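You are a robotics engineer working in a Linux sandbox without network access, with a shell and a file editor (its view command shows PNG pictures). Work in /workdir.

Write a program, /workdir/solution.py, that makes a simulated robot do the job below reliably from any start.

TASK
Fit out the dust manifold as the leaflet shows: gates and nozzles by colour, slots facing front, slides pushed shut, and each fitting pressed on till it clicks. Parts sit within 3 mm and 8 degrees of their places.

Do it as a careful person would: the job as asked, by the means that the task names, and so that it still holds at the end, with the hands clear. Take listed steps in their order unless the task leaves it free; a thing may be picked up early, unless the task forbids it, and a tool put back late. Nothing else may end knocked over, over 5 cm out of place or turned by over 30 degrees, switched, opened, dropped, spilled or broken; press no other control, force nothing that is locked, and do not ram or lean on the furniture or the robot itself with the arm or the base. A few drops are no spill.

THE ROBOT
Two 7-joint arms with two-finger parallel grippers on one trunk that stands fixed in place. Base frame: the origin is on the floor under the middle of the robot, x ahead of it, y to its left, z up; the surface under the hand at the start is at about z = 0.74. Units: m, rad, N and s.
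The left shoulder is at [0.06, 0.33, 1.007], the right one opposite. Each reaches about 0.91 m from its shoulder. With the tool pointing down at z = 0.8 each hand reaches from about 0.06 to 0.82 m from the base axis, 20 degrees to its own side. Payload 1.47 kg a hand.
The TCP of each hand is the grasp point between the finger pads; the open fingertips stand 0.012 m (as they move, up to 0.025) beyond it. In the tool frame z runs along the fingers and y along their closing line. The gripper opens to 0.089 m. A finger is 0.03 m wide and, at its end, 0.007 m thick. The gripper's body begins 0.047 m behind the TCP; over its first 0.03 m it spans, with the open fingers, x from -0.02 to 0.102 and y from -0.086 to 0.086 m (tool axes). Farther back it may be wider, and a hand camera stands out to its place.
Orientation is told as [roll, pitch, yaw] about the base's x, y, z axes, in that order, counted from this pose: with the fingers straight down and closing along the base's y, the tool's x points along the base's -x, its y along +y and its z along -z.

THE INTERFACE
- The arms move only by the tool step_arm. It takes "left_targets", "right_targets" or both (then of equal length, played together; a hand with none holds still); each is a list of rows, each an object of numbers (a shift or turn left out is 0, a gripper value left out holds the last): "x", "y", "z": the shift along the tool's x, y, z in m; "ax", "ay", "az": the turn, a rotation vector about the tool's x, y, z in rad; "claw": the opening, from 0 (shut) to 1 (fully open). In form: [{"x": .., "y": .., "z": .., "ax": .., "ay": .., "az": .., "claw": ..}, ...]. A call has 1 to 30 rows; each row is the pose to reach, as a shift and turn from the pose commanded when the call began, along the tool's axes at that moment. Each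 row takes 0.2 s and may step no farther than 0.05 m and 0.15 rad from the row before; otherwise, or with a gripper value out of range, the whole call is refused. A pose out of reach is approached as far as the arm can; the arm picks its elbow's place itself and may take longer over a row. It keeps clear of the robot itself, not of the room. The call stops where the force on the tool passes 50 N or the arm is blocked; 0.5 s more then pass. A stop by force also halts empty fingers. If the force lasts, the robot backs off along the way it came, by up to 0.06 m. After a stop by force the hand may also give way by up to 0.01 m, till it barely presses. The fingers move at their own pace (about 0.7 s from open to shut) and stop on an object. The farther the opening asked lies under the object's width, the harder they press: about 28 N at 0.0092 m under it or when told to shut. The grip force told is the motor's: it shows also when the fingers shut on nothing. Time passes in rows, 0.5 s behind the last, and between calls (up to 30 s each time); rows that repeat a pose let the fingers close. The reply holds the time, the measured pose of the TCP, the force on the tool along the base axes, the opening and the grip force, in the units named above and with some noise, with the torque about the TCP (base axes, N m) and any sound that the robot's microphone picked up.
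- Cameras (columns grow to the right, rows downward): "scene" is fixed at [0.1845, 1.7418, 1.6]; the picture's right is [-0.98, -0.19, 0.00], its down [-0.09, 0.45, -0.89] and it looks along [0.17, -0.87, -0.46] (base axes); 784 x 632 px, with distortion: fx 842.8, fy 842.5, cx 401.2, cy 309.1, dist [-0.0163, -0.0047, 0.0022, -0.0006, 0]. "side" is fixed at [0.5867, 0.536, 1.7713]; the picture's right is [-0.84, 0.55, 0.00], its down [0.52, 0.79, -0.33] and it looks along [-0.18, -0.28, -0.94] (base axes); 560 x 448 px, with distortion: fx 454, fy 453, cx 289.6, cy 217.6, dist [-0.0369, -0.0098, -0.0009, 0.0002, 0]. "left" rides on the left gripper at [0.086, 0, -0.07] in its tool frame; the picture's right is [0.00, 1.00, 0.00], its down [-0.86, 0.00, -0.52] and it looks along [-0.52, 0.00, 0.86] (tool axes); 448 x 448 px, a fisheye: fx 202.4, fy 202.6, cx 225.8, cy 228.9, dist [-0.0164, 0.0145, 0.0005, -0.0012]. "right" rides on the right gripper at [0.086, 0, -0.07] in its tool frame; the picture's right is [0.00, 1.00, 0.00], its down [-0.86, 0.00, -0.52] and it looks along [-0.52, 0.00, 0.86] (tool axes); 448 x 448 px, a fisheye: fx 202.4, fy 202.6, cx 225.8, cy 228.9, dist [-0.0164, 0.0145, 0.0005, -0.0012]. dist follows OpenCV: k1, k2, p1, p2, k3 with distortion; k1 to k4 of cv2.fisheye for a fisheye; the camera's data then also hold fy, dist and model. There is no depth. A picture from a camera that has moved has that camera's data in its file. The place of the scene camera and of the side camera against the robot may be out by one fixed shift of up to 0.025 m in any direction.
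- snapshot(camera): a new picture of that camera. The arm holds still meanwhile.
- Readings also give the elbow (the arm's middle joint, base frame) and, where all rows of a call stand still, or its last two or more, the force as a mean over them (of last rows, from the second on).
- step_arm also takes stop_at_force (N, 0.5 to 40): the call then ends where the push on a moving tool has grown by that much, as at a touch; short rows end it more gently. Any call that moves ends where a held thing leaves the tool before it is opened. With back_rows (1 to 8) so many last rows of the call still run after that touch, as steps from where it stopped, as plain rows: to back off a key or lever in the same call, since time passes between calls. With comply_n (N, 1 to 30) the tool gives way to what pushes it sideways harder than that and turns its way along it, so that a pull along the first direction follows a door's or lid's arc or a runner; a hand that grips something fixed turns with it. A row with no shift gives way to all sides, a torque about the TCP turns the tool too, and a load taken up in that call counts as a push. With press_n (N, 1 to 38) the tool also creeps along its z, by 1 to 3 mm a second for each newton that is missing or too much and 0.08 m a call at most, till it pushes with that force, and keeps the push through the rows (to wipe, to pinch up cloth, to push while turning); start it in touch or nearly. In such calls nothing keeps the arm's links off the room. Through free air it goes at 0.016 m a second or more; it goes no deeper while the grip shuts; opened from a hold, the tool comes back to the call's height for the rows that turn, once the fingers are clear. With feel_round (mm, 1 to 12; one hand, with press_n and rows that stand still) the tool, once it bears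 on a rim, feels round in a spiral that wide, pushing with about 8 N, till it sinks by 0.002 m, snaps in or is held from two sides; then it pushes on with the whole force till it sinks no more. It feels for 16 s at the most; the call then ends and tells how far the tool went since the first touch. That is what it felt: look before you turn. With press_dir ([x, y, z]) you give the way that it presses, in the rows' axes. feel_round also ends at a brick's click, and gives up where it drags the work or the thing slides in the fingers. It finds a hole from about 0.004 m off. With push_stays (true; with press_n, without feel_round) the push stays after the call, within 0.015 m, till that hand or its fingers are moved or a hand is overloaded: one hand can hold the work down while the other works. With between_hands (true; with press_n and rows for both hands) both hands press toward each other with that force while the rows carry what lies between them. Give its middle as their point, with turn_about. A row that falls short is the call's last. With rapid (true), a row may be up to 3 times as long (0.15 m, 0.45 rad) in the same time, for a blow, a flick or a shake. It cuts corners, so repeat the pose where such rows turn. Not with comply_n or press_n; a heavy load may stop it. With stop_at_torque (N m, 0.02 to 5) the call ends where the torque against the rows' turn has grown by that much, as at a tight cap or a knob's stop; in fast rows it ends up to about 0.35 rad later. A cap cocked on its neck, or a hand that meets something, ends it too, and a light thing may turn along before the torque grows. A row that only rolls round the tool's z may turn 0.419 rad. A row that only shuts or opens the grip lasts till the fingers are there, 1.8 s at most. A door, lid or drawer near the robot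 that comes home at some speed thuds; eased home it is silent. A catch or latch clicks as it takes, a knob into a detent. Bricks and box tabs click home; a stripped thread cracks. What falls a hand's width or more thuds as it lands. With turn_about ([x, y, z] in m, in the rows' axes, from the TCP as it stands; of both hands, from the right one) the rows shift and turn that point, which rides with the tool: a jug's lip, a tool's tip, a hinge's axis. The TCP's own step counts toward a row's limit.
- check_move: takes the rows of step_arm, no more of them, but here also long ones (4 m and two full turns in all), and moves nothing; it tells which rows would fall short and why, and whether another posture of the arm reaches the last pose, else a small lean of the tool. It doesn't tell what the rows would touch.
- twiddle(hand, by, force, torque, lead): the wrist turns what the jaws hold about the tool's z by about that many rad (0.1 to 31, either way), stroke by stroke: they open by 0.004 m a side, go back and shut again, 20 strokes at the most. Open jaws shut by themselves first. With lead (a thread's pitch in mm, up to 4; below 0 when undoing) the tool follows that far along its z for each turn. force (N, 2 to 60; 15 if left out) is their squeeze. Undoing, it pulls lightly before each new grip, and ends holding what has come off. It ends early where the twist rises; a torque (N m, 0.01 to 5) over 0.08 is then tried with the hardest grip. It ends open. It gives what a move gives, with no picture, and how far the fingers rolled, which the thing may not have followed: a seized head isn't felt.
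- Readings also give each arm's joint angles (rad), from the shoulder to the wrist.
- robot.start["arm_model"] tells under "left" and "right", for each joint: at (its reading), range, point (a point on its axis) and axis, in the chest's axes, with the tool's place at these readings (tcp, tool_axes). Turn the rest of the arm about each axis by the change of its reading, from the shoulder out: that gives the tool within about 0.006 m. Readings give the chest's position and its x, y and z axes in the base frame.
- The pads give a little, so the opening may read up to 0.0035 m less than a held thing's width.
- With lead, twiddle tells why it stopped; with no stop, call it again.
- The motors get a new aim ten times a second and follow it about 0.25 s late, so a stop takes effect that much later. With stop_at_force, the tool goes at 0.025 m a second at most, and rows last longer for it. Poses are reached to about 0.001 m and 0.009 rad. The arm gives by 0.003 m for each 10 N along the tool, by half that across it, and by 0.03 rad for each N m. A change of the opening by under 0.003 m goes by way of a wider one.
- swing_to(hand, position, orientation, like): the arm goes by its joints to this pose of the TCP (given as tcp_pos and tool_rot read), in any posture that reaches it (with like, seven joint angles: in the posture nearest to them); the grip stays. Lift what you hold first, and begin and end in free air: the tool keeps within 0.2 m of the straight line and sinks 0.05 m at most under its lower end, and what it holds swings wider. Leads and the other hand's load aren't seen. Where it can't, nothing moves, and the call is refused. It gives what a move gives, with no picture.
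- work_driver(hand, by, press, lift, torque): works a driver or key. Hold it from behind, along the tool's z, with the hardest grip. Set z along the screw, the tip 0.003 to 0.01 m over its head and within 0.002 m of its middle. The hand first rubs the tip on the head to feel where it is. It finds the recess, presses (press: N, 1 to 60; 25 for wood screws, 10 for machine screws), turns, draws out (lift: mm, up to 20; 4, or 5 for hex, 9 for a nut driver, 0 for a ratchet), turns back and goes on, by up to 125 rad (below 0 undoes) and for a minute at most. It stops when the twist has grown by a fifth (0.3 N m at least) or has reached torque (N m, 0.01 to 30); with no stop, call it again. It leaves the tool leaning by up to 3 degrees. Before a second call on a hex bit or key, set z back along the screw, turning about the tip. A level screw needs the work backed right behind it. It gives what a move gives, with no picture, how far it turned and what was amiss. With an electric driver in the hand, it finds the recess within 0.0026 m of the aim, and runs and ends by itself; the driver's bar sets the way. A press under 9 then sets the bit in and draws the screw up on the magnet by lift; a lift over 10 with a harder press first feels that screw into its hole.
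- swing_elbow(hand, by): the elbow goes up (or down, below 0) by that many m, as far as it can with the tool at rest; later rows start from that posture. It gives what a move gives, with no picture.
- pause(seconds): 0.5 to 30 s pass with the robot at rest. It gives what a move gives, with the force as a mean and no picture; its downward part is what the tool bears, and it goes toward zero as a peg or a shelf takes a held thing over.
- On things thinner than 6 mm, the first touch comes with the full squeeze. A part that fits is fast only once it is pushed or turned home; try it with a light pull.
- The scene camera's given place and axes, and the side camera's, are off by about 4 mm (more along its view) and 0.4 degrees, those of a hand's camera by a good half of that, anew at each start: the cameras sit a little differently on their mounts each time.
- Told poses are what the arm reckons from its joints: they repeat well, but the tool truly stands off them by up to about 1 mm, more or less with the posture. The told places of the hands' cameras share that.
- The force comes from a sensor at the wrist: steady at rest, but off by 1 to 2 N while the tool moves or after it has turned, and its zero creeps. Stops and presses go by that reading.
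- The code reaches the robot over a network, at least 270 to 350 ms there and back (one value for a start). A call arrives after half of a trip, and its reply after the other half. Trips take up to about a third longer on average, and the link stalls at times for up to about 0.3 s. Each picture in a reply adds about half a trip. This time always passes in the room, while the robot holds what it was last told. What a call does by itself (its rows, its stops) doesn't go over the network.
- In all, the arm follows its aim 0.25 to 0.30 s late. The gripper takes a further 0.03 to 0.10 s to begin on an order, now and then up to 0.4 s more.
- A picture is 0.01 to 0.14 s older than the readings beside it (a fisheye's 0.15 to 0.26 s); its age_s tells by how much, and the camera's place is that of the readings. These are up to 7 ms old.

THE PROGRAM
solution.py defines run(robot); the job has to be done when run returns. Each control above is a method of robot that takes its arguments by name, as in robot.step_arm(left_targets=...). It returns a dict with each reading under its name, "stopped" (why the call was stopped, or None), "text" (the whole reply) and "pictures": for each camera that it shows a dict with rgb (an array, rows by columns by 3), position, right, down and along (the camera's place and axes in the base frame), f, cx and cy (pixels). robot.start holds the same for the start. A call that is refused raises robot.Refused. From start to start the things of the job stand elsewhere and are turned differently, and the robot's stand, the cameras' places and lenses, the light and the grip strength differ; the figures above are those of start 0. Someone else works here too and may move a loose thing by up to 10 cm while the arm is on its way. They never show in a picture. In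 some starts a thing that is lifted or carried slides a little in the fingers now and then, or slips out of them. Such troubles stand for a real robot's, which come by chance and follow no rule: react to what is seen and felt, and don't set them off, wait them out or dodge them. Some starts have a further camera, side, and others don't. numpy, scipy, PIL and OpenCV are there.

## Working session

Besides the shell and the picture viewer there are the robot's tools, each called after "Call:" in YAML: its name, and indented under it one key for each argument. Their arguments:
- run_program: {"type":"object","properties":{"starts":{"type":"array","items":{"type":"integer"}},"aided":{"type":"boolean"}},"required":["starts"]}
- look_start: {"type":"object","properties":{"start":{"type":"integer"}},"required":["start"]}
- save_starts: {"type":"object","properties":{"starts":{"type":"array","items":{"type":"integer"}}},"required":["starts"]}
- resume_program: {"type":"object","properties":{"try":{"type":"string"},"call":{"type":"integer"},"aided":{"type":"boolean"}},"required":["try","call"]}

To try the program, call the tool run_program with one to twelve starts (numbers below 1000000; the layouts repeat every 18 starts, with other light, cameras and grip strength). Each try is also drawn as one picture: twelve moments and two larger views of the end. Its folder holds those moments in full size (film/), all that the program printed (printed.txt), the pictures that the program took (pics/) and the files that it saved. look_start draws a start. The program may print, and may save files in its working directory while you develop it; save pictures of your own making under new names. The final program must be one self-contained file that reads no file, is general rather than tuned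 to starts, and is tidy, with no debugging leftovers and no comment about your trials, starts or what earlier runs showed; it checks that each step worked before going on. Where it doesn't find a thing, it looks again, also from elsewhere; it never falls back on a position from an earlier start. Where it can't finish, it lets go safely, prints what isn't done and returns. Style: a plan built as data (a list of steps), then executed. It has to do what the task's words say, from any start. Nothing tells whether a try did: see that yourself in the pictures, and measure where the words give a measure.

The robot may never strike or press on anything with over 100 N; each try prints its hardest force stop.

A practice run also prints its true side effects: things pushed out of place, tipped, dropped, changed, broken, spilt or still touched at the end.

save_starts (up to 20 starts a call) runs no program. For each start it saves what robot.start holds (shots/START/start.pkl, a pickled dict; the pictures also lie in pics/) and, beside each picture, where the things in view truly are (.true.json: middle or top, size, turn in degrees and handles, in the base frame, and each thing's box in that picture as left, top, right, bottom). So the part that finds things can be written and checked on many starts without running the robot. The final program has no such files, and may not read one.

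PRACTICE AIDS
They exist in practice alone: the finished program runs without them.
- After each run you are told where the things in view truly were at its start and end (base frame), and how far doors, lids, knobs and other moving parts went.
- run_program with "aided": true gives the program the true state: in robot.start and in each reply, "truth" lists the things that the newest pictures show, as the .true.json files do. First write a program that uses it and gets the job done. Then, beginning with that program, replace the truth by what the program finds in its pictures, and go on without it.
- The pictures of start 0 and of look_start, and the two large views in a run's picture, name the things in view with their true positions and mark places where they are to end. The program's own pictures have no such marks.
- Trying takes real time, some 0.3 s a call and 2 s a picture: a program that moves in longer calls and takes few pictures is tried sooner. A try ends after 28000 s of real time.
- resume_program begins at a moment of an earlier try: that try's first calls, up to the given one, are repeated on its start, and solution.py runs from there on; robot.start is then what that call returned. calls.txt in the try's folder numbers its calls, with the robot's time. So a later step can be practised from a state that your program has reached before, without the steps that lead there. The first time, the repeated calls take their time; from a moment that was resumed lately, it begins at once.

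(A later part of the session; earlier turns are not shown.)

```bash
cd /workdir && cat src/a_base.py src/e1_parts.py
```

```text
"""Fits out the dust manifold: gates, slides, nozzles, end cap and hose cuff."""
import collections
import contextlib
import functools
import itertools

import cv2
import numpy as np
from scipy.ndimage import gaussian_filter1d, maximum_filter1d
from scipy.spatial import ConvexHull, cKDTree
from scipy.spatial.transform import Rotation

MM = 1e-3
DEG = np.pi / 180
X, Y, Z = np.eye(3)
inv = np.linalg.inv
norm = np.linalg.norm


# ---------------------------------------------------------------- poses

def pose(shift=(0, 0, 0), turn=(0, 0, 0)):
    """A 4x4 pose from a shift and a rotation vector."""
    T = np.eye(4)
    T[:3, :3] = Rotation.from_rotvec(turn).as_matrix()
    T[:3, 3] = shift
    return T


def rot(turn):
    return pose(turn=turn)


def apply(T, points):
    return np.asarray(points) @ T[:3, :3].T + T[:3, 3]


def moved(T, shift=(0, 0, 0), turn=(0, 0, 0)):
    """T shifted, and turned about its own origin, along the base axes."""
    out = pose(T[:3, 3] + shift, turn)
    out[:3, :3] = out[:3, :3] @ T[:3, :3]
    return out


def between(A, B):
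    """The shift and turn for which moved(A, shift, turn) is B."""
    return B[:3, 3] - A[:3, 3], Rotation.from_matrix(B[:3, :3] @ A[:3, :3].T).as_rotvec()


def unit(v):
    return v / (norm(v, axis=-1, keepdims=True) + 1e-12)


def wrap(angle):
    return (angle + np.pi) % (2 * np.pi) - np.pi


def heading(v):
    return np.arctan2(v[1], v[0])


def grid(x, y, z):
    return np.stack(np.broadcast_arrays(x, y, z), -1)


def backed(T, distance):
    """A tool pose drawn back along its fingers."""
    return T @ pose(-distance * Z)


DOWN = np.diag([-1.0, 1.0, -1.0, 1.0])


def tool_pose(reply, side):
    turn = Rotation.from_euler("xyz", reply[side + "_tool_rot"]).as_rotvec()
    return pose(reply[side + "_tcp_pos"], turn) @ DOWN

# ---------------------------------------------------------------- parts

FLAT, CRADLED, ASKEW = range(3)      # a part lies on the table, on its rest, or leans on something


def clearance(points, T, boxes):
    """The distance from boxes in the frame T to the nearest of the points, 0.03 at most."""
    lo, hi = boxes[:, :1], boxes[:, 1:]
    points = (points - T[:3, 3]) @ T[:3, :3]
    points = points[((points > lo.min(0) - 0.03) & (points < hi.max(0) + 0.03)).all(1)]
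    gaps = np.maximum(np.maximum(lo - points, points - hi), 0)
    return np.sqrt(np.einsum("ijk,ijk->ij", gaps, gaps).min(initial=0.03 ** 2))


def headroom(poses, boxes):
    """The height of the boxes' lowest corner over the table, for each pose."""
    up = poses[..., None, 2, :3]
    return np.minimum(up * boxes[:, 0], up * boxes[:, 1]).sum(-1).min(-1) + poses[..., 2, 3] - BENCH


def lift_over(points, T, boxes):
    """How far boxes in the frame T must rise to be over all the points beneath and within them."""
    points = points[norm(points[:, :2] - T[:2, 3], axis=1) < 0.35]
    ends = ((points - T[:3, 3]) @ T[:3, :3] - boxes[:, :, None]) / (T[2, :3] + 1e-9)
    enter, leave = ends.min(1).max(-1), ends.max(1).min(-1)
    return leave[enter < leave].max(initial=-np.inf)


class Part(Body):
    """A loose part, with what is known of it."""

    lies = [0 * Y]               # turns (degrees) in which it can lie, the usual one first
    spins = np.array([rot(k * 15 * DEG * Z) for k in range(24)])     # turns that make no difference
    twins = [np.eye(4)]          # turns that keep its outline but not its use
    flips = [np.eye(4)]          # turns that keep its whole look but not its use
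    tips = (0, -22, 22)          # degrees off a lie from which it settles into that lie
    leeway = 2.5 * MM            # how far the fingers' gap may be off its width
    holds = []                   # closing axis, width (mm), point between the pads (mm), and a cost
    way = -Z                     # along which it goes on
    depth = 18 * MM              # how far it goes on
    sway = 25 * DEG              # how far it may turn in the fingers and still be fitted
    short = 0                    # how far before its seat the fingers let go
    standoff = (-0.05, 0, 0.033)     # from its seat to where the camera sees both it and the seat
    rest = None                  # the cradle that it may lie on

    def __init__(self, name, make, base, seat):
        super().__init__(make(), seat)
        self.name, self.sketch, self.base, self.seat = name, make(fine=False), base, seat
        self.colours = [c for c in np.unique(self.shape.paint) if c < VAGUE]
        self.known = self.fitted = self.handled = self.fell = False
        self.support = FLAT
        self.views = []          # in which it has been seen since it was last in the hand
        self.range = np.inf      # from how near it was last measured
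        self.votes = np.zeros(len(self.twins))
        self.width = 0           # between the fingers

    @property
    def goal(self):
        return self.base.T @ self.seat

    @property
    def release(self):
        return self.goal @ pose(-self.short * self.way)

    def lying(self, lie):
        """Its pose on the table in one of its lies."""
        T = rot(lie * DEG)
        return moved(T, (BENCH - apply(T, self.shape.verts)[:, 2].min()) * Z)

    def grasps(self):
        """Tool poses in the part's frame, their widths and their costs."""
        found = []
        for (axis, width, point, cost), side, tilt, across, inset in itertools.product(
                self.holds, (1, -1), range(0, 360, 10), (0, -9, 9), (12, 8, 5)):
            G = (pose(np.multiply(point, MM), tilt * DEG * axis) @ rot((heading(side * axis) - 90 * DEG) * Z)
                 @ DOWN @ pose((across * MM, 0, (inset - fingertip(width * MM)) * MM)))
            if clearance(self.shape.cloud[::2], G, hand_boxes((width + 8) * MM)) > 3 * MM:
                found.append((G, width * MM, cost + self.blind(G) + abs(across) / 30 + (12 - inset) ** 2 / 100))
        return [np.array(column) for column in zip(*found)]

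    def blind(self, G):
        """The cost of a grasp from which the hand's camera cannot guide the part."""
        return 0

    def clarity(self, eye):
        """From 0 to 1: how well the mark that tells it from its twins shows from eye (its frame, mm)."""
        return 0

    def mark(self, eye, brightness):
        """Above 0 where the mark is there, below 0 where it is not."""
        return 0

    def vote(self, view, others):
        """Weighs the twins by a view, and turns to the likeliest."""
        drawing = Drawing(view, [self, *others], [self])

        def brightness(points):
            """Mean log brightness along each row of points, as far as they are in sight."""
            pixels = view.project(apply(T, points * MM))
            seen = (view.shows(pixels) & drawing.covers(self, pixels)).mean(0) > 0.7
            value = np.log(cv2.remap(view.rgb.sum(2), pixels.astype(np.float32), None, cv2.INTER_LINEAR) + 6)
            return value[:, seen].mean(1) if seen.mean() > 0.5 else np.full(len(points), np.nan)

        for k, twin in enumerate(self.twins):
            T = self.T @ twin
            eye = apply(inv(T), view.eye) / MM
            if self.clarity(eye) > 0:
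                self.votes[k] += self.clarity(eye) * np.clip(np.nan_to_num(self.mark(eye, brightness)), -1, 1)
        best = self.votes.argmax()
        self.T, self.votes = self.T @ self.twins[best], np.roll(self.votes, -best)

    @property
    def sure(self):
        """Whether its mark has been seen, and in one place only."""
        return len(self.twins) == 1 or self.votes[0] > max(0.25, self.votes[1:].max() + 0.7)


class Gate(Part):
    lies = [0 * Y, 66 * Y, 90 * Y]
    spins = np.array([np.eye(4)])
    twins = [rot(k * 90 * DEG * Z) for k in range(4)]
    flips = [np.eye(4), rot(np.pi * X)]
    leeway = 1.2 * MM
    holds = [(Y, 56, (0, 0, 0), 0), (X, 58, (0, 0, 0), 0.3)]

    def __init__(self, name, colour, manifold, y):
        super().__init__(name, functools.partial(gate_shape, colour), manifold, pose((0, y * MM, 99 * MM)))

    def clarity(self, eye):
        eye = eye + 29 * X
        slot_in_pixels = -808 * eye[0] / norm(eye[::2]) / norm(eye)
        return np.clip((slot_in_pixels - 1.5) / 0.6, 0, 1)

    def mark(self, eye, brightness):
        """The slot is a narrow dark line across the face."""
        row = brightness(grid(-29, np.linspace(-18, 18, 19), np.linspace(-7, 7, 29)[:, None] * np.sign(eye[2])))
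        foot, below, line, above = (row[i:i + 6] for i in (1, 6, 12, 19))
        return ((np.minimum(below, above) - line - np.maximum(foot - below, 0)).max() - 0.08) / 0.06


class Slide(Part):
    lies = [0 * Y, -90 * Y, -159 * Y, 90 * X, -90 * X]
    spins = np.array([np.eye(4)])
    holds = [(Y, 44, (-27.5, 0, 1.5), 0), (X, 6, (-26.5, 0, 6), 3),
             (X, 6, (-26.5, 14, 5), 3), (X, 6, (-26.5, -14, 5), 3), (Y, 44, (15, 0, -10), 3)]
    way, depth, sway, short, standoff = X, 53 * MM, 6 * DEG, 19 * MM, (-0.085, 0, 0.035)

    def __init__(self, name, gate):
        super().__init__(name, slide_shape, gate, pose((-5.5 * MM, 0, 9.5 * MM)))

    def blind(self, G):
        return 2.5 * (G[0, 0] > 0.01)


class Nozzle(Part):
    def __init__(self, name, colour, gate, neck, height):
        top = height / 2
        super().__init__(name, functools.partial(nozzle_shape, colour, neck, top), gate, pose((7 + top) * MM * Z))
        self.lies = [0 * Y, (90 + np.arctan2(24 - neck, height - 21.5) / DEG) * Y, 180 * Y]
        self.holds = [(Y, 48, (0, 0, 14 - top), 0), (Y, 2 * neck, (0, 0, top - 8), 1.2)]


class EndPiece(Part):
    lies = [90 * Y, 0 * Y]
    twins = [np.eye(4), rot(np.pi * X)]
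    tips = (0,)
    depth = 22 * MM

    def __init__(self, name, make, manifold, y):
        seat = pose((0, y * MM, PIPE * MM), np.sign(y) * 90 * DEG * Z) @ rot(90 * DEG * Y)
        super().__init__(name, make, manifold, seat)
        self.standoff = (0, np.sign(y) * 0.015, 0.072)
        self.rest = Body(rest_shape())

    def lying(self, lie):
        return pose((BENCH + 27 * MM) * Z, lie * DEG) if lie.any() else super().lying(lie)

    @staticmethod
    def rest_under(T):
        return pose((*T[:2, 3], BENCH), heading(T[:3, 2]) * Z)


class Cap(EndPiece):
    holds = [(Y, 54, (0, 0, 6), 0), (Y, 54, (0, 0, -4), 0.3)]

    def clarity(self, eye):
        return np.clip((abs(unit(eye)[2]) - 0.15) / 0.15, 0, 1)

    def mark(self, eye, brightness):
        """The mouth is much darker than the side; the closed end is not."""
        end, row, angles = np.sign(eye[2]), np.linspace(-10, 10, 7), heading(eye) + np.linspace(-0.7, 0.7, 7)
        side = brightness(grid(26 * np.cos(angles), 26 * np.sin(angles), row[:, None]))
        return end * (0.85 - side.mean() + brightness(grid(row, row[:, None], 14 * end)).mean()) / 0.4


class Cuff(EndPiece):
    holds = [(Y, 54, (0, 0, 3), 0), (Y, 54, (0, 0, -12), 0.3), (Y, 54, (0, 0, 12), 0.3)]

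    def clarity(self, eye):
        return np.clip((0.55 - abs(unit(eye)[2] - 0.15)) / 0.3, 0, 1) * (norm(eye) < 260)

    def mark(self, eye, brightness):
        """A dark seam runs round it where the socket ends, short of the middle."""
        angles = heading(eye) + np.linspace(-0.7, 0.7, 31)
        row = brightness(grid(25.5 * np.cos(angles), 25.5 * np.sin(angles), np.linspace(-14, 14, 57)[:, None]))
        dip = gaussian_filter1d(row, 5, mode="nearest") - row
        return (dip[18:25].max() - dip[32:39].max()) / 0.05


def make_parts(manifold):
    parts = [Cap("end cap", cap_shape, manifold, 164.3), Cuff("hose cuff", cuff_shape, manifold, -176)]
    for name, colour, y, neck, height in (("red", RED, PITCH, 14, 58), ("yellow", YELLOW, 0, 17, 54),
                                          ("blue", BLUE, -PITCH, 19, 50)):
        gate = Gate(f"{name} gate", colour, manifold, y)
        parts += [gate, Slide(f"{name} gate's slide", gate), Nozzle(f"{name} nozzle", colour, gate, neck, height)]
    return {part.name: part for part in parts}
```

```bash
cd /workdir && cat src/e2_world.py
```

```text
# ---------------------------------------------------------------- the bench as it is known

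CRADLE = 6 * MM              # how much higher an end piece lies on its rest
ON_TABLE = play((5, 5, 0), (0, 0, 10))
ANYHOW = play((6, 6, 6), (15, 15, 15))
Find = collections.namedtuple("Find", "score T support")


def sweep(views, probes, lo, hi):
    """The pose on the table (x, y and yaw from lo to hi) that best puts points on their materials."""
    random = np.random.default_rng(0)
    tries = random.uniform(lo, hi, (12000, 3))
    for spread in (0.02, 0.01, 0.005, 0.002, 0):
        turns = Rotation.from_rotvec(tries[:, 2:] * Z).as_matrix()
        score = 0
        for material, points in probes:
            points = points @ turns.transpose(0, 2, 1) + (tries * (1, 1, 0) + BENCH * Z)[:, None]
            hits, count = 0, 0.4 * points.shape[1]
            for view in views:
                pixels = view.project(points)
                free = lookup(view.free, pixels)
                hits, count = hits + (free & (lookup(view.labels, pixels) == material)).sum(1), count + free.sum(1)
            score = score + hits / count / len(probes)
        best = tries[np.argsort(-score)[:30]]
        tries = np.repeat(best, 50, 0) + random.normal(size=(1500, 3)) * (spread, spread, 4 * spread)
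    return pose((*best[0, :2], BENCH), best[0, 2] * Z), score.max()


class World:
    def __init__(self):
        self.manifold, self.leaflet = Body(manifold_shape()), Body(leaflet_shape())
        self.parts = make_parts(self.manifold)
        self.surveyed = None         # the manifold's pose by all survey pictures
        self.places = []             # where parts have been seen to lie
        self.looks = []              # where the middles of past pictures met the table

    def bodies(self, but=(), missing=False):
        """All that has been found; on request also missing parts, where they last were."""
        parts = self.parts.values()
        bodies = [self.manifold, self.leaflet, *(p for p in parts if p.known or (missing and not p.handled)),
                  *(p.rest for p in parts if p.rest)]
        return [body for body in bodies if body not in but and body.found]

    def obstacles(self, but=()):
        return np.vstack([np.zeros((0, 3)), *(apply(b.T, b.shape.cloud) for b in self.bodies(but, missing=True))])

    def neighbours(self, part):
        """The part itself, then the loose parts close to it."""
        near = {other: norm(other.place - part.place) for other in self.parts.values() if other.known and not other.fitted}
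        return sorted((other for other in near if near[other] < 0.1), key=near.get)

    def unseen(self, point):
        return min([0.25, *(norm(point - look) for look in self.looks)])

    def free_places(self, part):
        """Two places on the table with room to put a part down."""
        places = np.array([(a + b) / 2 for a, b in itertools.combinations_with_replacement(self.places, 2)])
        room = cKDTree(self.obstacles([part])[:, :2]).query(places)[0]
        away = 0.15 * norm(places - np.mean(self.places, 0), axis=1) + 0.05 * norm(places - part.place[:2], axis=1)
        places = places[np.argsort(away - np.minimum(room, 0.1))]
        return [places[0], *places[norm(places - places[0], axis=1) > 0.12][:1]]

    # ---- fixed things

    def find_manifold(self, views):
        shape = self.manifold.shape
        top = (shape.normals[:, 2] > 0.6) & (shape.centres[:, 2] > PIPE * MM)
        green, white = (shape.centres[top & (shape.paint == c)] for c in (GREEN, WHITE))
        probes = [(GREEN, green[::7]), (GREEN, green[3::7]), (WHITE, white[::23]),
                  (TABLE, grid(-0.06, np.linspace(-0.17, 0.17, 8), 0))]
        body = Body(shape, sweep(views, probes, (0.3, -0.5, -0.6), (0.95, 0.5, 0.6))[0])
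        quality = refine(views, [body], play((8, 8, 0), (0, 0, 4)), radii=(6, 4, 3, 2))
        log("manifold", body.place * 1e3, heading(body.T[:, 0]) / DEG, quality)
        if quality > 0.42:
            self.surveyed = self.manifold.T = body.T

    def find_leaflet(self, views):
        y, up = np.linspace(-0.2, 0.2, 11), np.array([0.008, 0.05, 0.1])[:, None]
        sheet = grid(0.51 * up, y, up).reshape(-1, 3)
        beside = grid(0.51 * up, np.array([-0.24, -0.22, 0.22, 0.24]), up).reshape(-1, 3)
        x, middle = self.manifold.place[:2]
        T, score = sweep(views, [(WHITE, sheet), (TABLE, np.r_[beside, grid(-0.008, y, 0)])],
                         (x + 0.03, middle - 0.35, -0.5), (x + 0.3, middle + 0.35, 0.5))
        if score > 0.4:
            self.leaflet.T = T
            refine(views, [self.leaflet], play((15, 15, 0), (0, 0, 5)), [self.manifold], (8, 5, 3))
        log("leaflet", apply(self.leaflet.T, 0.0965 * X) * 1e3, heading(self.leaflet.T[:, 0]) / DEG, score)

    def sight_manifold(self, view):
        """Shifts the manifold, with all that is on it, to where this view has it: arms err a little."""
        group = [self.manifold, *(part for part in self.parts.values() if part.fitted)]
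        back = self.surveyed @ inv(self.manifold.T)
        for body in group:
            body.T = back @ body.T
        refine([view], group, play((0.8, 0.8, 0.4), (0.05, 0.05, 0.15)), self.bodies(group), (4, 2, 2))
        log(" manifold off", between(self.surveyed, self.manifold.T)[0] * 1e3)

    # ---- loose parts

    def observe(self, view, focus=None):
        """Checks the loose parts against a view, and looks in it for those that are missing."""
        self.looks.append(view.on_level(view.centre, BENCH)[:2])
        loose = [part for part in self.parts.values() if not part.fitted]
        for part in loose:
            if part.known:
                self.track(view, part, part is focus)
        missing = [part for part in loose if not part.known]
        while missing:
            finds = {part: self.spot(view, part) for part in missing}
            missing, claimed = [], []
            for part, find in sorted(finds.items(), key=lambda item: -item[1].score):
                if find.score < 0.68:
                    break
                if any(norm(find.T[:3, 3] - place) < 0.04 for place in claimed):
                    missing.append(part)
                    continue
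                log("found", part.name, find.score, find.T[:3, 3] * 1e3, find.T[2, :3], find.support)
                claimed.append(find.T[:3, 3])
                self.accept(view, part, find)
                if not part.handled:
                    self.places.append(part.place[:2])

    def accept(self, view, part, find):
        T = min((find.T @ flip @ twin for flip in part.flips for twin in part.twins),
                key=lambda option: norm(between(part.T, option)[1]))
        shift, turn = between(part.T, T)
        if norm(shift) > 0.008 or norm(turn) > 0.25:
            part.votes[:] = 0
        part.T, part.known, part.support, part.range = T, True, find.support, norm(T[:3, 3] - view.eye)
        part.views = [*part.views[-1:], view] if part.handled else []
        if find.support == CRADLED:
            part.rest.T = part.rest_under(T)
        part.vote(view, self.bodies([part]))

    def judge(self, views, part, T, freedom, support=FLAT, radii=(6, 4, 2, 2)):
        """Fits a part to some views from the pose T on."""
        group, others = [Body(part.shape, T)], self.bodies([part])
        if support == CRADLED:
            group, others = [*group, Body(part.rest.shape, part.rest_under(T))], self.bodies([part, part.rest])
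        quality = refine(views, group, freedom, others, radii)
        return Find((quality + np.mean([agreement(view, group, others)[0] for view in views])) / 2, group[0].T, support)

    def settle(self, view, part, T, support):
        """Fits a loose part from the pose T on, in the ways in which it can rest there."""
        views, finds = [*part.views, view], [Find(0, T, support)]
        if support != ASKEW:
            find = self.judge(views, part, T, ON_TABLE, support)
            in_rest = support == FLAT and part.rest and norm((find.T - part.rest.T)[:2, 3]) < 0.03
            finds.append(find._replace(score=find.score - 0.2 * bool(in_rest)))
        if part.fell:
            find = self.judge(views, part, finds[-1].T, ANYHOW, ASKEW, (8, 6, 4, 3, 2))
            points = apply(find.T, part.shape.cloud)
            if points[:, 2].min() > BENCH - 0.005 and cKDTree(points).query(self.obstacles([part]))[0].min() < 0.008:
                finds.append(find._replace(score=find.score - 0.06))
        return max(finds, key=lambda find: find.score)

    def track(self, view, part, closely):
        sight = part.place - view.eye
        if norm(sight) > 0.45 or unit(sight)[2] > -0.5:
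            return
        group = [part, part.rest] if part.support == CRADLED else [part]
        score, seen = agreement(view, group, self.bodies(group))
        if seen < (0.2 if closely else 0.8):
            return
        unsure = not part.sure and norm(sight) < 0.3
        if score < (0.3 if part.fell else 0.5):
            part.known = False
        elif closely or unsure or norm(sight) < 0.8 * part.range:
            find = self.settle(view, part, part.T, part.support)
            if closely:
                log(" see", part.name, find.score, between(part.T, find.T)[0] * 1e3, between(part.T, find.T)[1][2] / DEG, find.support)
            part.known = find.score > (0.64 if find.support == ASKEW else 0.72)
            if part.known:
                self.accept(view, part, find)
        if not part.known:
            log("lost", part.name, score)

    def spot(self, view, part):
        """The part's best match in a view."""
        part.views, guesses = [], self.guesses(view, part, list(self.lying_poses(part)))
        if part.found and agreement(view, [part], self.bodies([part]))[0] > 0.5:
            guesses.append((part.T, part.support))
        finds = [Find(0, part.T, FLAT)]
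        for guess in guesses:
            find = self.settle(view, part, *guess)
            usual = find.support == CRADLED if part.rest else find.T[2, 2] > 0.99
            finds.append(find._replace(score=find.score - (0 if usual else 0.02 if part.handled else 0.1)))
        if part.fell and max(find.score for find in finds) < 0.8:
            finds += [self.settle(view, part, *guess) for guess in self.guesses(view, part, list(self.odd_poses(part)), 12)]
        return max(finds, key=lambda find: find.score)

    def guesses(self, view, part, poses, count=5):
        """Those few of the poses, shifted into place, whose silhouettes best cover a patch of the part's colours."""
        colours = part.colours + [WOOD] * (WHITE in part.colours or bool(part.rest))
        drawing = Drawing(view, self.bodies([part] if part.handled else [part, part.rest]))
        face = drawing.face(view.pixels)
        paint, taken = drawing.paint[face], (drawing.owner[face] >= 0) | ~view.free
        hidden = ~view.free | (drawing.covers(self.leaflet, view.pixels) if self.leaflet.found else False)
        explained = cv2.dilate(np.uint8(taken & (ALIKE[paint, view.labels] > 0.3)), disc(2)) > 0
        labels = np.where(hidden | explained, TABLE, view.labels)
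        patches = np.uint8(np.isin(labels, colours))
        open_ground = np.float32(~(taken | explained) | (patches > 0))
        _, _, stats, middles = cv2.connectedComponentsWithStats(cv2.morphologyEx(patches, cv2.MORPH_OPEN, disc(2)))
        finds = []
        for (left, top, width, height, area), middle in zip(stats[1:], middles[1:]):
            sight = view.on_level(middle, BENCH + 0.02) - view.eye
            scale = view.focal[0] / norm(sight)
            if norm(sight) > 0.5 or unit(sight)[2] > -0.55 or not 6e-4 < area / scale ** 2 < 14e-3:
                continue
            half = int(0.06 * scale)
            window = grid(np.arange(left - half, left + width + half),
                          np.arange(top - half, top + height + half)[:, None], 0)[..., :2]
            seen, ground, patch = (lookup(image, window) for image in (labels, open_ground, np.float32(patches)))
            for T, support in poses:
                T = moved(T, view.on_level(middle, T[2, 3]) - T[:3, 3])
                template = self.silhouette(view, part, T, support, half)
                mask = np.float32(template > 0)
                hits = sum(cv2.matchTemplate(ALIKE[c][seen] * ground, np.float32(template == c), cv2.TM_CCORR)
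                           for c in np.unique(template[template > 0]))
                size = (cv2.matchTemplate(0.5 + 0.5 * ground, mask, cv2.TM_CCORR)
                        + cv2.matchTemplate(patch, cv2.dilate(mask, disc(half // 5)) - mask, cv2.TM_CCORR))
                _, score, _, (u, v) = cv2.minMaxLoc(hits / (size + 1))
                place = view.on_level(np.array([left + u, top + v]), T[2, 3])
                finds.append(Find(score, moved(T, place - T[:3, 3]), support))
        finds.sort(key=lambda find: -find.score)
        chosen = []
        for score, T, support in finds:
            if score > max(0.6, finds[0].score - 0.12) and len(chosen) < count and not any(
                    support == s and norm(T - other) < 0.6 and norm((T - other)[:, 3]) < 0.02 for other, s in chosen):
                chosen.append((T, support))
        return chosen

    @staticmethod
    def lying_poses(part):
        for lie in part.lies:
            T = part.lying(lie)
            upright = abs(T[2, 2]) > 0.99
            period = 15 if upright and len(part.spins) > 1 else 360 // len(part.twins) if lie is part.lies[0] else 360
            for yaw in range(0, period, 15):
                yield moved(T, turn=yaw * DEG * Z), FLAT
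                if part.rest and not upright:
                    yield moved(T, CRADLE * Z, yaw * DEG * Z), CRADLED

    @staticmethod
    def odd_poses(part):
        """Poses turned any way, most of them touching the table."""
        turns = Rotation.random(600, np.random.default_rng(0)).as_rotvec()
        for turn, height in zip(turns, itertools.cycle((0, 0, 0.01, 0.04, 0, 0.08))):
            yield pose((BENCH + height - apply(rot(turn), part.shape.cloud)[:, 2].min()) * Z, turn), ASKEW

    @staticmethod
    def silhouette(view, part, T, support, half):
        bodies = [Body(part.sketch, T)]
        if support == CRADLED:
            bodies.append(Body(rest_shape(fine=False), part.rest_under(T)))
        corners, depth, paint = map(np.concatenate, zip(*(body.faces(view) for body in bodies)))
        return fill(np.zeros((2 * half + 1,) * 2, np.uint8), corners - view.project(T[:3, 3]) + half,
                    depth, paint.clip(0, VAGUE))
```

```bash
cd /workdir && cat src/f_arm.py src/h_plan.py
```

```text
# ---------------------------------------------------------------- arms

OPEN = 0.0889
REACH = 0.649                # from the shoulder to the wrist
HAND = 0.247                 # from the wrist to the TCP
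MID_TWIST = 2.9              # twists count from half a turn below this to half a turn above


class Setback(Exception):
    """Something did not go as meant; the step has to be tried anew."""


class Arm:
    def __init__(self, robot, side):
        self.robot, self.side, self.sign = robot, side, 1 if side == "left" else -1
        start, picture = robot.start, robot.start["pictures"][side]
        self.shoulder = np.add(start["chest position"], start["arm_model"][side]["point"][0])
        self.load = None             # the part held
        self.grip = self.first_grip = np.eye(4)      # its pose in the tool's frame, now and as it was taken
        self.read(start)
        self.aim, self.arrivals = self.T, 1
        camera = pose(picture["position"], Rotation.from_matrix(
            np.transpose([picture["right"], picture["down"], picture["along"]])).as_rotvec())
        self.mount = inv(self.T) @ camera
        self.parking = self.join(np.r_[self.shoulder + (0.24, 0.25 * self.sign, 0.045), 0, 0, 0, 1.2])

    def read(self, reply):
        self.T = tool_pose(reply, self.side)
        self.gap = reply[self.side + "_finger_gap"]
        self.swivel = abs(reply[self.side + "_joint angles"][2])     # 0 with the elbow at its highest
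        self.stopped = reply["stopped"]
        self.heard = str(reply.get("heard") or "")
        self.clicked = "snap" in self.heard or "click" in self.heard
        if self.load:
            self.load.T = self.T @ self.grip

    # A tool pose is handled as place, lean and twist. The twist counts from the
    # direction of the arm, so ways between poses never cross the wrist's stop.

    def bearing(self, place, axis):
        return heading((place - HAND * axis - self.shoulder).T)

    def split(self, T):
        place, axis = T[..., :3, 3], T[..., :3, 2]
        lean = unit(np.cross(axis, Z)) * np.arccos(np.clip(-axis[..., 2:], -1, 1))
        yaw = heading(Rotation.from_rotvec(-lean).apply(-T[..., :3, 0]).T)
        twist = MID_TWIST + wrap(self.sign * (yaw - self.bearing(place, axis)) - MID_TWIST)
        return np.concatenate([place, lean, twist[..., None]], -1)

    def join(self, values):
        leaning = pose(values[:3], values[3:6])
        yaw = self.bearing(values[:3], -leaning[:3, 2]) + self.sign * values[6]
        return leaning @ rot(yaw * Z) @ DOWN

    def way(self, start, end, stride=0.04, turn=0.13):
        """Poses that lead from start to end."""
        a, b = self.split(start), self.split(end)
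        step = b - a
        yaw = self.sign * step[6] + self.bearing(b[:3], end[:3, 2]) - self.bearing(a[:3], start[:3, 2])
        for n in itertools.count(1 + int(max(norm(step[:3]) / stride, abs(yaw) / turn))):
            poses = [self.join(a + step * i / n) for i in range(n + 1)]
            if all(norm(between(A, B)[1]) <= turn for A, B in zip(poses, poses[1:])):
                return poses[1:]

    def spare(self, poses):
        """How much farther the arm could stretch at each pose."""
        axis, out = poses[..., :3, 2], backed(poses, HAND)[..., :3, 3] - self.shoulder
        level = unit(out * (1, 1, 0))
        crank = unit(level - axis * (level * axis).sum(-1, keepdims=True))
        return REACH - norm(out - 0.076 * crank, axis=-1)

    def strain(self, poses):
        """How awkward each pose is for the arm, coming from where it is; infinite out of reach."""
        values, spare = self.split(poses), self.spare(poses)
        near = np.maximum(0.30 - norm((backed(poses, HAND)[..., :3, 3] - self.shoulder)[..., :2], axis=-1), 0)
        twist, lean = abs(values[..., 6] - np.pi), norm(values[..., 3:6], axis=-1)
        cost = (2 * lean ** 2 + (np.maximum(0.05 - spare, 0) / 0.03) ** 2 + (near / 0.08) ** 2
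                + (np.maximum(twist - 2.8, 0) / 0.25) ** 2 + 0.05 * abs(values[..., 6] - self.split(self.aim)[6]))
        return np.where((spare < 0.008) | (twist > 3.25) | (lean > 1.1) | (near > 0.15), np.inf, cost)

    def within_reach(self, T):
        """The pose, leaned away from the shoulder as far as that is needed."""
        axis = unit(np.cross(T[:3, 3] - self.shoulder, Z))
        poses = np.array([moved(T, turn=lean * axis) for lean in np.arange(0, 0.8, 0.05)])
        return poses[np.minimum(self.spare(poses), 0.025).argmax()]

    def aloft(self, T, place=None):
        """A pose with the twist of T that is high enough to swing the arm: over a place, else drawn in from T."""
        if place is None:
            place = self.shoulder + 0.4 * unit((T[:3, 3] - self.shoulder) * (1, 1, 0))
        twist = np.clip(self.split(T)[6], 0.4, 4.5)
        return self.within_reach(self.join(np.r_[place[:2], BENCH + 0.26, 0, 0, 0, twist]))

    def is_at(self, T, slack=1):
        shift, turn = between(T, self.T)
        return norm(shift) < 0.0035 * slack and norm(turn) < 0.035 * slack

    def targets(self, poses, gap=None, winding=False):
        """The rows for some poses; with winding, their turns run on past half a turn."""
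        rows, last = [], np.zeros(3)
        for T in poses:
            shift, turn = between(np.eye(4), inv(self.aim) @ T)
            if winding:
                last = turn = min(turn, turn - 2 * np.pi * unit(turn), key=lambda option: norm(option - last))
            rows.append(dict(zip(("x", "y", "z", "ax", "ay", "az"), map(float, (*shift, *turn)))))
            if gap is not None:
                rows[-1]["claw"] = float(min(gap / OPEN, 1))
        return {self.side + "_targets": rows}

    def can_follow(self, stations):
        poses = [self.aim]
        for T in stations:
            poses += self.way(poses[-1], T, 0.2, 0.6)
        return "fall short" not in self.robot.check_move(**self.targets(poses[1:31], winding=True))["text"]

    def send(self, poses, gap=None, along=None, **options):
        """One call of step_arm. A move by feel ends somewhere on its line along."""
        self.read(self.robot.step_arm(**self.targets(poses, gap), **options))
        self.aim = poses[-1]
        shift, turn = between(self.aim, self.T)
        # Rows count from the commanded pose, which is not told. The arm comes to rest
        # around it, so it is estimated as a running mean over the arrivals in free air.
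        if "measured one" in str(self.stopped):
            self.aim, self.arrivals = self.T, 1
        elif along is not None:
            self.aim = moved(self.aim, along * (shift @ along) * bool(self.stopped))
        elif self.is_at(self.aim, 3):
            self.arrivals = min(self.arrivals + 1, 6) if self.is_at(self.aim) else 1
            self.aim = moved(self.aim, shift / self.arrivals, turn / self.arrivals)
        if self.load and self.gap < self.load.width - 0.005:
            part, self.load = self.load, None
            part.known, part.fell = False, True
            raise Setback(f"the {part.name} left the fingers")

    def go(self, *stations, gap=None, stride=0.04, halts=1):
        poses = [self.aim]
        for T in stations:
            poses += self.way(poses[-1], T, stride) + [T] * halts
        for i in range(1, len(poses), 30):
            end = poses[i:i + 30][-1]
            self.send(poses[i:i + 30], gap)
            if not self.stopped and not self.is_at(end) and self.is_at(end, 3):
                self.send(self.way(self.aim, end), gap)
            if self.stopped or not self.is_at(end, 1.5):
                raise Setback(f"the {self.side} arm did not get there: {self.stopped or 'it fell short'}")

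    def feel(self, direction, distance, force, stride=0.002):
        """Goes straight on till a touch; tells whether there was one."""
        lag = between(self.aim, self.T)[0]       # where the tool is held up, the commanded pose runs on
        start, n = moved(self.aim, lag * (norm(lag) > 0.0025)), int(np.clip(np.ceil(distance / stride), 1, 30))
        poses = [moved(start, direction * distance * (i + 1) / n) for i in range(n)]
        self.send(poses, along=direction, stop_at_force=force)
        return bool(self.stopped)

    def feel_round(self, direction, force):
        """Feels round for an opening, and pushes into it."""
        self.send([self.aim] * 6, along=direction, press_n=force, feel_round=4,
                  press_dir=(direction @ self.aim[:3, :3]).tolist())

    def set_gap(self, gap):
        self.send([self.aim], gap, along=np.zeros(3))

    def swing(self, T):
        """Goes to a pose by the joints, into the posture with the elbow up."""
        angles = Rotation.from_matrix((T @ DOWN)[:3, :3]).as_euler("xyz")
        out = norm((T[:3, 3] - self.shoulder)[:2])
        posture = [-self.sign * self.bearing(T[:3, 3], T[:3, 2]), 4 * (out - 0.5), 0, 2, 0, 1.3, self.split(T)[6] - np.pi]
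        self.read(self.robot.swing_to(hand=self.side, position=T[:3, 3].tolist(),
                                      orientation=angles.tolist(), like=list(map(float, posture))))
        self.aim, self.arrivals = (T, 2) if self.is_at(T) else (self.T, 1)

    def raise_elbow(self):
        """Left to itself the elbow drifts sideways, till the shoulder runs into its stop."""
        if 0.5 < self.swivel < 1.5:
            with contextlib.suppress(self.robot.Refused):
                self.read(self.robot.swing_elbow(hand=self.side, by=0.15))

    def boxes(self, gap=0):
        """The boxes that the hand and its load fill, in the tool's frame."""
        boxes = hand_boxes(round(max(self.gap, gap), 3))
        if not self.load:
            return boxes
        held = apply(self.grip, self.load.shape.cloud)
        return np.concatenate([boxes, [[held.min(0), held.max(0)]]])

    def view(self):
        picture = self.robot.snapshot(camera=self.side)["pictures"][self.side]
        return View(picture, self.T @ self.mount, Body(hand_shape(self.gap), self.T))


# ---------------------------------------------------------------- the plan

Step = collections.namedtuple("Step", "text action arguments")
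COLOURS = ("red", "yellow", "blue")
ATTEMPTS = 5


def make_plan():
    """The steps in the leaflet's order."""
    plan = [Step("find the manifold and the parts", Fitter.survey, ())]
    plan += [Step(f"press on the {c} gate, slot to the front", Fitter.press_on, (f"{c} gate",)) for c in COLOURS]
    plan += [Step(f"shut the {c} gate with a slide", Fitter.slide_in, (f"{c} gate's slide",)) for c in COLOURS]
    plan += [Step(f"press on the {c} nozzle", Fitter.press_on, (f"{c} nozzle",)) for c in COLOURS]
    plan += [Step(f"press on the {name}", Fitter.press_on, (name,)) for name in ("end cap", "hose cuff")]
    plan += [Step("look the work over", Fitter.inspect, ([step.arguments[0] for step in plan[1:]],))]
    return plan + [Step("take the hands clear", Fitter.park, ())]


def carry_out(fitter, step):
    for _ in range(ATTEMPTS):
        try:
            step.action(fitter, *step.arguments)
            return True
        except (Setback, fitter.robot.Refused) as trouble:
            print(f"{step.text}: {trouble}")
            fitter.recover()
    return False


def run(robot):
    fitter, plan = Fitter(robot), make_plan()
    for k, step in enumerate(plan):
        if not carry_out(fitter, step):
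            print("Not done: " + "; ".join(later.text for later in plan[k:]))
            with contextlib.suppress(Setback, robot.Refused):
                fitter.park()
            return
    print("The manifold is fitted out.")
```

```bash
cd /workdir && sed -n 1,330p src/g_job.py
```

```text
# ---------------------------------------------------------------- moving and looking

HOVER = 0.075                # how far back from a grasp the hand looks at it
SLACK = 0.012                # how much wider than a part the fingers open round it
BERTH = np.array([[-0.016], [0.016]])    # what is added to the hand's boxes on its way
SURVEY = [(0.55, -0.15), (0.55, 0.4), (0.62, 0.12), (0.66, 0.55), (0.66, -0.3),
          (0.42, 0.62), (0.4, 0.25), (0.4, -0.1), (0.45, -0.42)]


class Worker:
    """Two arms, of which one works while the other is parked."""

    def __init__(self, robot):
        self.robot, self.world = robot, World()
        self.arms = [Arm(robot, "right"), Arm(robot, "left")]
        self.arm = None

    def rise(self, place=None):
        """Lifts the hand high enough to swing the arm; returns that pose."""
        arm, T = self.arm, self.arm.aloft(self.arm.aim, place)
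        try:
            self.travel(arm, T)
        except Setback:
            if arm.T[2, 3] < BENCH + 0.2:
                raise
        return T

    def park(self):
        arm = self.arm
        if arm and not arm.is_at(arm.parking):
            self.rise()
            arm.swing(arm.parking)
        self.arm = None

    def use(self, arm, goal):
        """Makes an arm the working one, ready to set out for a goal."""
        if arm is not self.arm:
            self.park()
            self.arm = arm
            with contextlib.suppress(self.robot.Refused):
                arm.swing(arm.aloft(goal))
        arm.raise_elbow()

    def can_follow(self, arm, stations):
        if arm.swivel > 1.5 and not arm.load:
            self.park()
        self.use(arm, stations[0])
        return arm.can_follow(stations)

    def travel(self, arm, goal, gap=None):
        """Takes the hand to a pose, over all that is in the way. A load is carried no higher than it must be."""
        self.use(arm, goal)
        points, boxes = self.world.obstacles([arm.load])[::3], arm.boxes(gap or 0)
        all_known = all(part.known for part in self.world.parts.values())
        floor, stride = 0.025 if arm.load and all_known else 0.075, 0.025 if arm.load else 0.04
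        way = [arm.aim, *arm.way(arm.aim, goal, 0.8 * stride, 0.12)]
        for _ in range(2):
            needs = np.array([T[2, 3] + max(floor - headroom(T, boxes), lift_over(points, T, boxes + BERTH),
                                            -1 if arm.load and 0 < k < len(way) - 1 else 0)
                              for k, T in enumerate(way)])
            heights = np.minimum(np.maximum.accumulate(needs), np.maximum.accumulate(needs[::-1])[::-1])
            heights = maximum_filter1d(heights, 3)
            way = [arm.within_reach(moved(T, (z - T[2, 3]) * Z)) for T, z in zip(way, heights)]
        arm.go(way[0], *way, way[-1], goal, goal, gap=gap, stride=stride, halts=0)

    def draw_off(self, part, ways, distance):
        """Feels the hand away from where a part is or was, by the freest of some ways."""
        arm, points = self.arm, self.world.obstacles([part])

        def crowded(way):
            return 0.01 * norm(way - ways[0]) - sum(
                min(clearance(points, moved(arm.T, share * distance * way), arm.boxes()), 0.012)
                for share in (0.25, 0.5, 0.75, 1))

        if all(arm.feel(way, distance, 7, 0.005) for way in sorted(ways[ways[:, 2] > 0.1], key=crowded)[:3]):
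            raise Setback("the hand is caught")

    def take_stand(self, options, gap=OPEN, room=0.015):
        """Takes an empty hand to the easiest of some poses, each given with an arm and a cost."""
        points = self.world.obstacles()
        options = [(arm, T, cost + arm.strain(T) + 0.4 * (arm is not self.arm)) for arm, T, cost in options]
        for arm, T, cost in sorted(options, key=lambda option: option[2]):
            if cost < np.inf and clearance(points, T, hand_boxes(gap)) > room and self.can_follow(arm, [T]):
                self.travel(arm, T, gap)
                return T
        raise Setback("no hand can get there")

    def look_at(self, point, heights, out=0.0, cost=lambda eye: 0, arms=None):
        """A view of a point on the table from a hand above it, moved out toward its camera's side."""
        point, options = np.r_[point[:2], BENCH], []
        for arm, height, twist, lean in itertools.product(arms or self.arms, heights, np.arange(0.2, 6.1, 0.25),
                                                          (0, 0.2, 0.4, 0.6)):
            turn = lean * unit(np.cross(point - arm.shoulder, Z))
            T = arm.join(np.r_[point, turn, twist]) @ pose((out, 0, -height))
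            if headroom(T, hand_boxes(OPEN)) > 0.07:
                options.append((arm, T, cost((T @ arm.mount)[:3, 3])))
        self.take_stand(options)
        return self.arm.view()

    def calibrate(self, views, with_manifold):
        """Finds how each camera sits on its mount, from where it sees the fingers and the manifold."""
        manifold, start = self.world.manifold, self.world.manifold.T
        fingers = {view: Body(hand_shape(OPEN, BLACK, 0), view.hand.T) for _, view in views}
        bare = {view: View(view.picture, view.T, fingers[view]) for _, view in views}
        mounts = [arm.mount for arm in self.arms]

        def arrange(x):
            for arm, mount, (shift, turn) in zip(self.arms, mounts, x[:12].reshape(2, 2, 3)):
                arm.mount = pose(3 * MM * shift, 0.3 * DEG * turn) @ mount
            manifold.T = moved(start, 3 * MM * x[12:15] * (1, 1, 0), DEG * x[14] * Z)
            for (arm, view), error in zip(views, x[15:].reshape(-1, 3)):
                bare[view].T = view.hand.T @ arm.mount
                view.T = moved(bare[view].T, 0.4 * MM * error)

        sights = [(bare[view], [fingers[view]]) for _, view in views]
        sights += [(view, [manifold]) for _, view in views if with_manifold]
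        quality = adjust(sights, 15 + 3 * len(views), arrange, radii=(4, 2, 2) if with_manifold else (12, 8, 5, 3, 2))
        self.world.surveyed = manifold.T
        log("mounts", *[np.r_[between(m, a.mount)[0] * 1e3, between(m, a.mount)[1] / DEG] for a, m in zip(self.arms, mounts)], manifold.place * 1e3, quality)
        if quality < 0.45:
            raise Setback("the hand cameras could not be calibrated")

    def survey(self):
        world, views = self.world, []
        self.park()
        for arm in self.arms[::-1]:
            arm.swing(arm.parking)
        for k, point in enumerate(SURVEY):
            view = self.look_at(point, [0.26], arms=self.arms[k:k + 1])
            views.append((self.arm, view))
            if k > 0:
                self.calibrate(views, with_manifold=False)
                world.find_manifold([view for _, view in views])
            if world.manifold.found:
                break
        else:
            raise Setback("the manifold is not in sight")
        world.find_leaflet([view for _, view in views])
        for arm in self.arms[::-1]:
            for side in (-X, unit(X + arm.sign * Y)):
                point = apply(world.manifold.T, 0.05 * arm.sign * Y)
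                views.append((arm, self.look_at(point, [0.16, 0.2], 0, lambda eye: -10 * (eye - point) @ side, [arm])))
        self.calibrate(views, with_manifold=True)
        world.find_leaflet([view for _, view in views])
        for _, view in views:
            world.observe(view)

    def find(self, part):
        """Looks until it is known where a part lies and which way round."""
        kin = [other.place for other in self.world.parts.values() if type(other) is type(part) and other.found]
        likely = part.place if part.found else np.mean([part.goal[:3, 3], *kin], 0)
        points = sorted(SURVEY, key=lambda point: norm(point - likely[:2]) - 1.5 * self.world.unseen(point))
        searches = [(point, [0.24]) for point in points]
        if part.found:
            searches = [(part.place, [0.21]), *searches[:2], (part.place, [0.14, 0.2]), *searches[2:]]
        for point, heights in searches:
            if not part.known:
                self.world.observe(self.look_at(point, heights))
        eyes = []

        def cost(eye):
            gain = sum(part.clarity(apply(inv(part.T @ twin), eye) / MM) * 4 ** (votes - part.votes[0])
                       for twin, votes in zip(part.twins, part.votes))
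            return sum(2 * (norm(eye - other) < 0.06) for other in eyes) - gain

        while part.known and not part.sure and len(eyes) < 6:
            view = self.look_at(part.place, [0.095, 0.13, 0.2], 0.085, cost)
            eyes.append(view.eye)
            self.world.observe(view, part)
            log(" votes", part.votes)
        if not part.known:
            part.fell = True
            raise Setback(f"the {part.name} is not in sight")


# ---------------------------------------------------------------- handling

Handling = collections.namedtuple("Handling", "arm grasp width spin goal")


def crowding(points, T, width):
    """The cost of how near the hand comes to things as it takes or leaves a part."""
    room = 0.03
    for back, gap in ((0, width + SLACK), (0, width), (0.03, width + SLACK), (HOVER, OPEN)):
        room = min(room, clearance(points, backed(T, back), hand_boxes(gap)) + 1.5 * MM * (gap == width))
        if room < 2 * MM:
            return np.inf
    body_room = clearance(points, T, hand_boxes(width)[8:])
    return 6 * max(1 - room / 0.008, 0) ** 2 + max(1 - room / 0.015, 0) + 3 * max(1 - body_room / 0.02, 0) ** 2


def efforts(arms, grasps, ends):
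    """The tool poses (by grasp and end) that hold a part at some poses, and each arm's strain there."""
    tools = np.asarray(ends)[None] @ grasps[0][:, None]
    low = np.array([headroom(T, hand_boxes(width)) < 1.5 * MM for T, width in zip(tools, grasps[1])])
    fit = ~low & (tools[..., 2, 2] < -0.4)
    strain = np.full((len(arms), *fit.shape), np.inf)
    for row, arm in zip(strain, arms if fit.any() else []):
        row[fit] = np.maximum(arm.strain(tools[fit]), arm.strain(backed(tools[fit], HOVER)))
    return tools, strain


class Handler(Worker):
    def choose(self, part, grasps, starts, goals, goal_costs=0.0, arms=None):
        """The easiest way to hold a part at one of its starts and one of its goals, or None."""
        poses, widths, costs = grasps
        arms, points = arms or self.arms, self.world.obstacles([part])
        tools, strains = zip(efforts(arms, grasps, starts), efforts(arms, grasps, goals))
        strains[1][:] += goal_costs
        costs = costs + np.array([[0.4 * (arm is not self.arm)] for arm in arms])
        least, checked = [strain.min(2) for strain in strains], set()
        for _ in range(8000):
            total = costs + least[0] + least[1]
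            a, g = np.unravel_index(total.argmin(), total.shape)
            if total[a, g] == np.inf:
                break
            picks = [strain[a, g].argmin() for strain in strains]
            fresh = [end for end in (0, 1) if (end, g, picks[end]) not in checked]
            for end in fresh:
                checked.add((end, g, picks[end]))
                strains[end][:, g, picks[end]] += crowding(points, tools[end][g, picks[end]], widths[g])
                least[end][:, g] = strains[end][:, g].min(1)
            if fresh:
                continue
            stations = []
            for end in (1,) if arms[a].load else (0, 1):
                T = tools[end][g, picks[end]]
                stations += [backed(T, HOVER), T, backed(T, HOVER)]
                if not self.can_follow(arms[a], stations):
                    log(" cannot follow", arms[a].side, end, arms[a].split(T))
                    strains[end][a][norm(tools[end] - T, axis=(2, 3)) < 0.3] = np.inf
                    least[end] = strains[end].min(2)
                    break
            else:
                log(" plan", arms[a].side, total[a, g], len(checked), *[arms[a].split(t[g, j])[[3, 4, 6]] for t, j in zip(tools, picks)], poses[g][:3, 3] * 1e3, widths[g] * 1e3)
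                return Handling(arms[a], poses[g], widths[g], inv(part.T) @ starts[picks[0]], picks[1])
        return None

    def table_goals(self, part):
        """Poses to let a part go in over the table, those it then settles in, and the cost of going on from there."""
        releases, rests, costs = [], [], []
        for place, lie, flip, twin, yaw in itertools.product(
                self.world.free_places(part), part.lies, part.flips, part.twins, range(0, 360, 30)):
            spot = pose(np.r_[place, 0], yaw * DEG * Z)
            rests.append(spot @ part.lying(lie) @ flip @ twin)
            releases.append([*(spot @ part.lying(lie + tip * (unit(lie) if lie[0] else Y)) @ flip @ twin
                               for tip in part.tips), moved(rests[-1], 6 * MM * Z)])
            tilt = np.arccos(np.clip(rests[-1][2, :3] @ part.goal[2, :3], -1, 1)) if not part.rest else 1 - rests[-1][2, 2]
            costs.append(25 + 8 * tilt)
        points, (_, widths, grasp_costs) = self.world.obstacles([part]), part.grasps
        tools, at_seat = efforts(self.arms, part.grasps, part.release @ part.spins[::2])
        for g, j in np.argwhere(at_seat.min(0) < np.inf):
            at_seat[:, g, j] += crowding(points, tools[g, j], widths[g])
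        onward = efforts(self.arms, part.grasps, rests)[1] + (at_seat.min(2) + grasp_costs)[..., None]
        ways = len(releases[0])
        costs = np.minimum(costs, onward.min((0, 1)))[:, None] + 3 * (np.arange(ways) > 0)
        return np.concatenate(releases), np.repeat(rests, ways, 0), costs.ravel()

    def fetch(self, part):
        """Takes a part so that it can be fitted; returns the spin in which it is to go on its seat."""
        for _ in range(6):
            self.find(part)
            direct = self.choose(part, part.grasps, part.T @ part.spins, part.release @ part.spins)
            if direct:
                if self.pick(part, direct):
                    return part.spins[direct.goal]
            elif not any(self.lay_anew(other) for other in self.world.neighbours(part)):
                part.known = False
                raise Setback(f"no hand can take the {part.name}")
        raise Setback(f"the {part.name} could not be taken")

    def lay_anew(self, part):
        """Moves a part to a free place and a better lie; tells whether a hand could go for it."""
        releases, rests, costs = self.table_goals(part)
        handling = self.choose(part, part.grasps, part.T @ part.spins, releases, costs)
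        if handling and self.pick(part, handling):
            self.put_down(releases[handling.goal], rests[handling.goal])
        return bool(handling)

    def pick(self, part, handling):
        """Takes a part and lifts it, unless it turns out not to lie as planned."""
        arm, grasp, width, spin, _ = handling
        planned = part.T @ spin
        self.travel(arm, backed(planned @ grasp, HOVER), OPEN)
        self.world.observe(arm.view(), part)
        T = part.T @ spin
        if len(part.spins) > 1:
            T = T @ rot(between(T, planned)[1] @ T[:3, 2] * Z)
        shift, turn = between(planned, T)
        if not part.known or norm(shift) > 0.006 or norm(turn) > 0.15 or not self.take_hold(part, T, grasp, width):
            return False
        part.handled, part.views = True, []
        if part.support == ASKEW:
            self.draw_off(part, unit(np.array(list(itertools.product((0, 1, -1), (0, 1, -1), (2, 0.6))))), 0.04)
        else:
            arm.go(moved(arm.aim, 0.03 * Z), stride=0.01)
        return True

    def take_hold(self, part, T, grasp, width):
        """Goes in from the hover and grips a part that has the pose T; backs off where it is not as thought."""
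        arm, tool = self.arm, T @ grasp
        arm.go(backed(tool, 0.045), gap=width + SLACK, stride=0.015)
        arm.feel(tool[:3, 2], 0.045, 7, 0.005)
        score, seen, _ = self.world.judge([arm.view()], part, T, ON_TABLE / 5, part.support, (5, 3, 2))
        log(" at grasp", part.name, score, between(T, seen)[0] * 1e3, between(T, seen)[1][2] / DEG, arm.stopped)
        if not arm.is_at(tool, 1.2) or score < 0.4 or norm(between(T, seen)[0]) > 0.005:
            arm.go(backed(arm.aim, 0.05), stride=0.02)
            part.known = False
            return False
        arm.set_gap(0)
        part.width = width
        if abs(arm.gap - width) > part.leeway:
            log("gap", arm.gap * 1e3)
            self.let_go(part)
            part.known, part.votes[:] = False, 0
            return False
        # The pads centre the part and square it; it keeps its place and its turn between them.
        shift, turn = between(inv(grasp), inv(arm.T) @ T)
        arm.grip = arm.first_grip = moved(inv(grasp), shift * (1, 0, 1), turn * Y)
        arm.load = part
        return True

    def let_go(self, part):
        arm = self.arm
        arm.load = None
        arm.set_gap(max(part.width, arm.gap) + SLACK)
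        self.draw_off(part, unit(grid(np.array([0, 0.3, -0.3, 0.7, -0.7]), 0, -1)) @ arm.aim[:3, :3].T, HOVER)

    def sight_load(self, view, doubt=0.11):
        """Measures how the part sits in the fingers. That it has slid has to fit better by doubt."""
```

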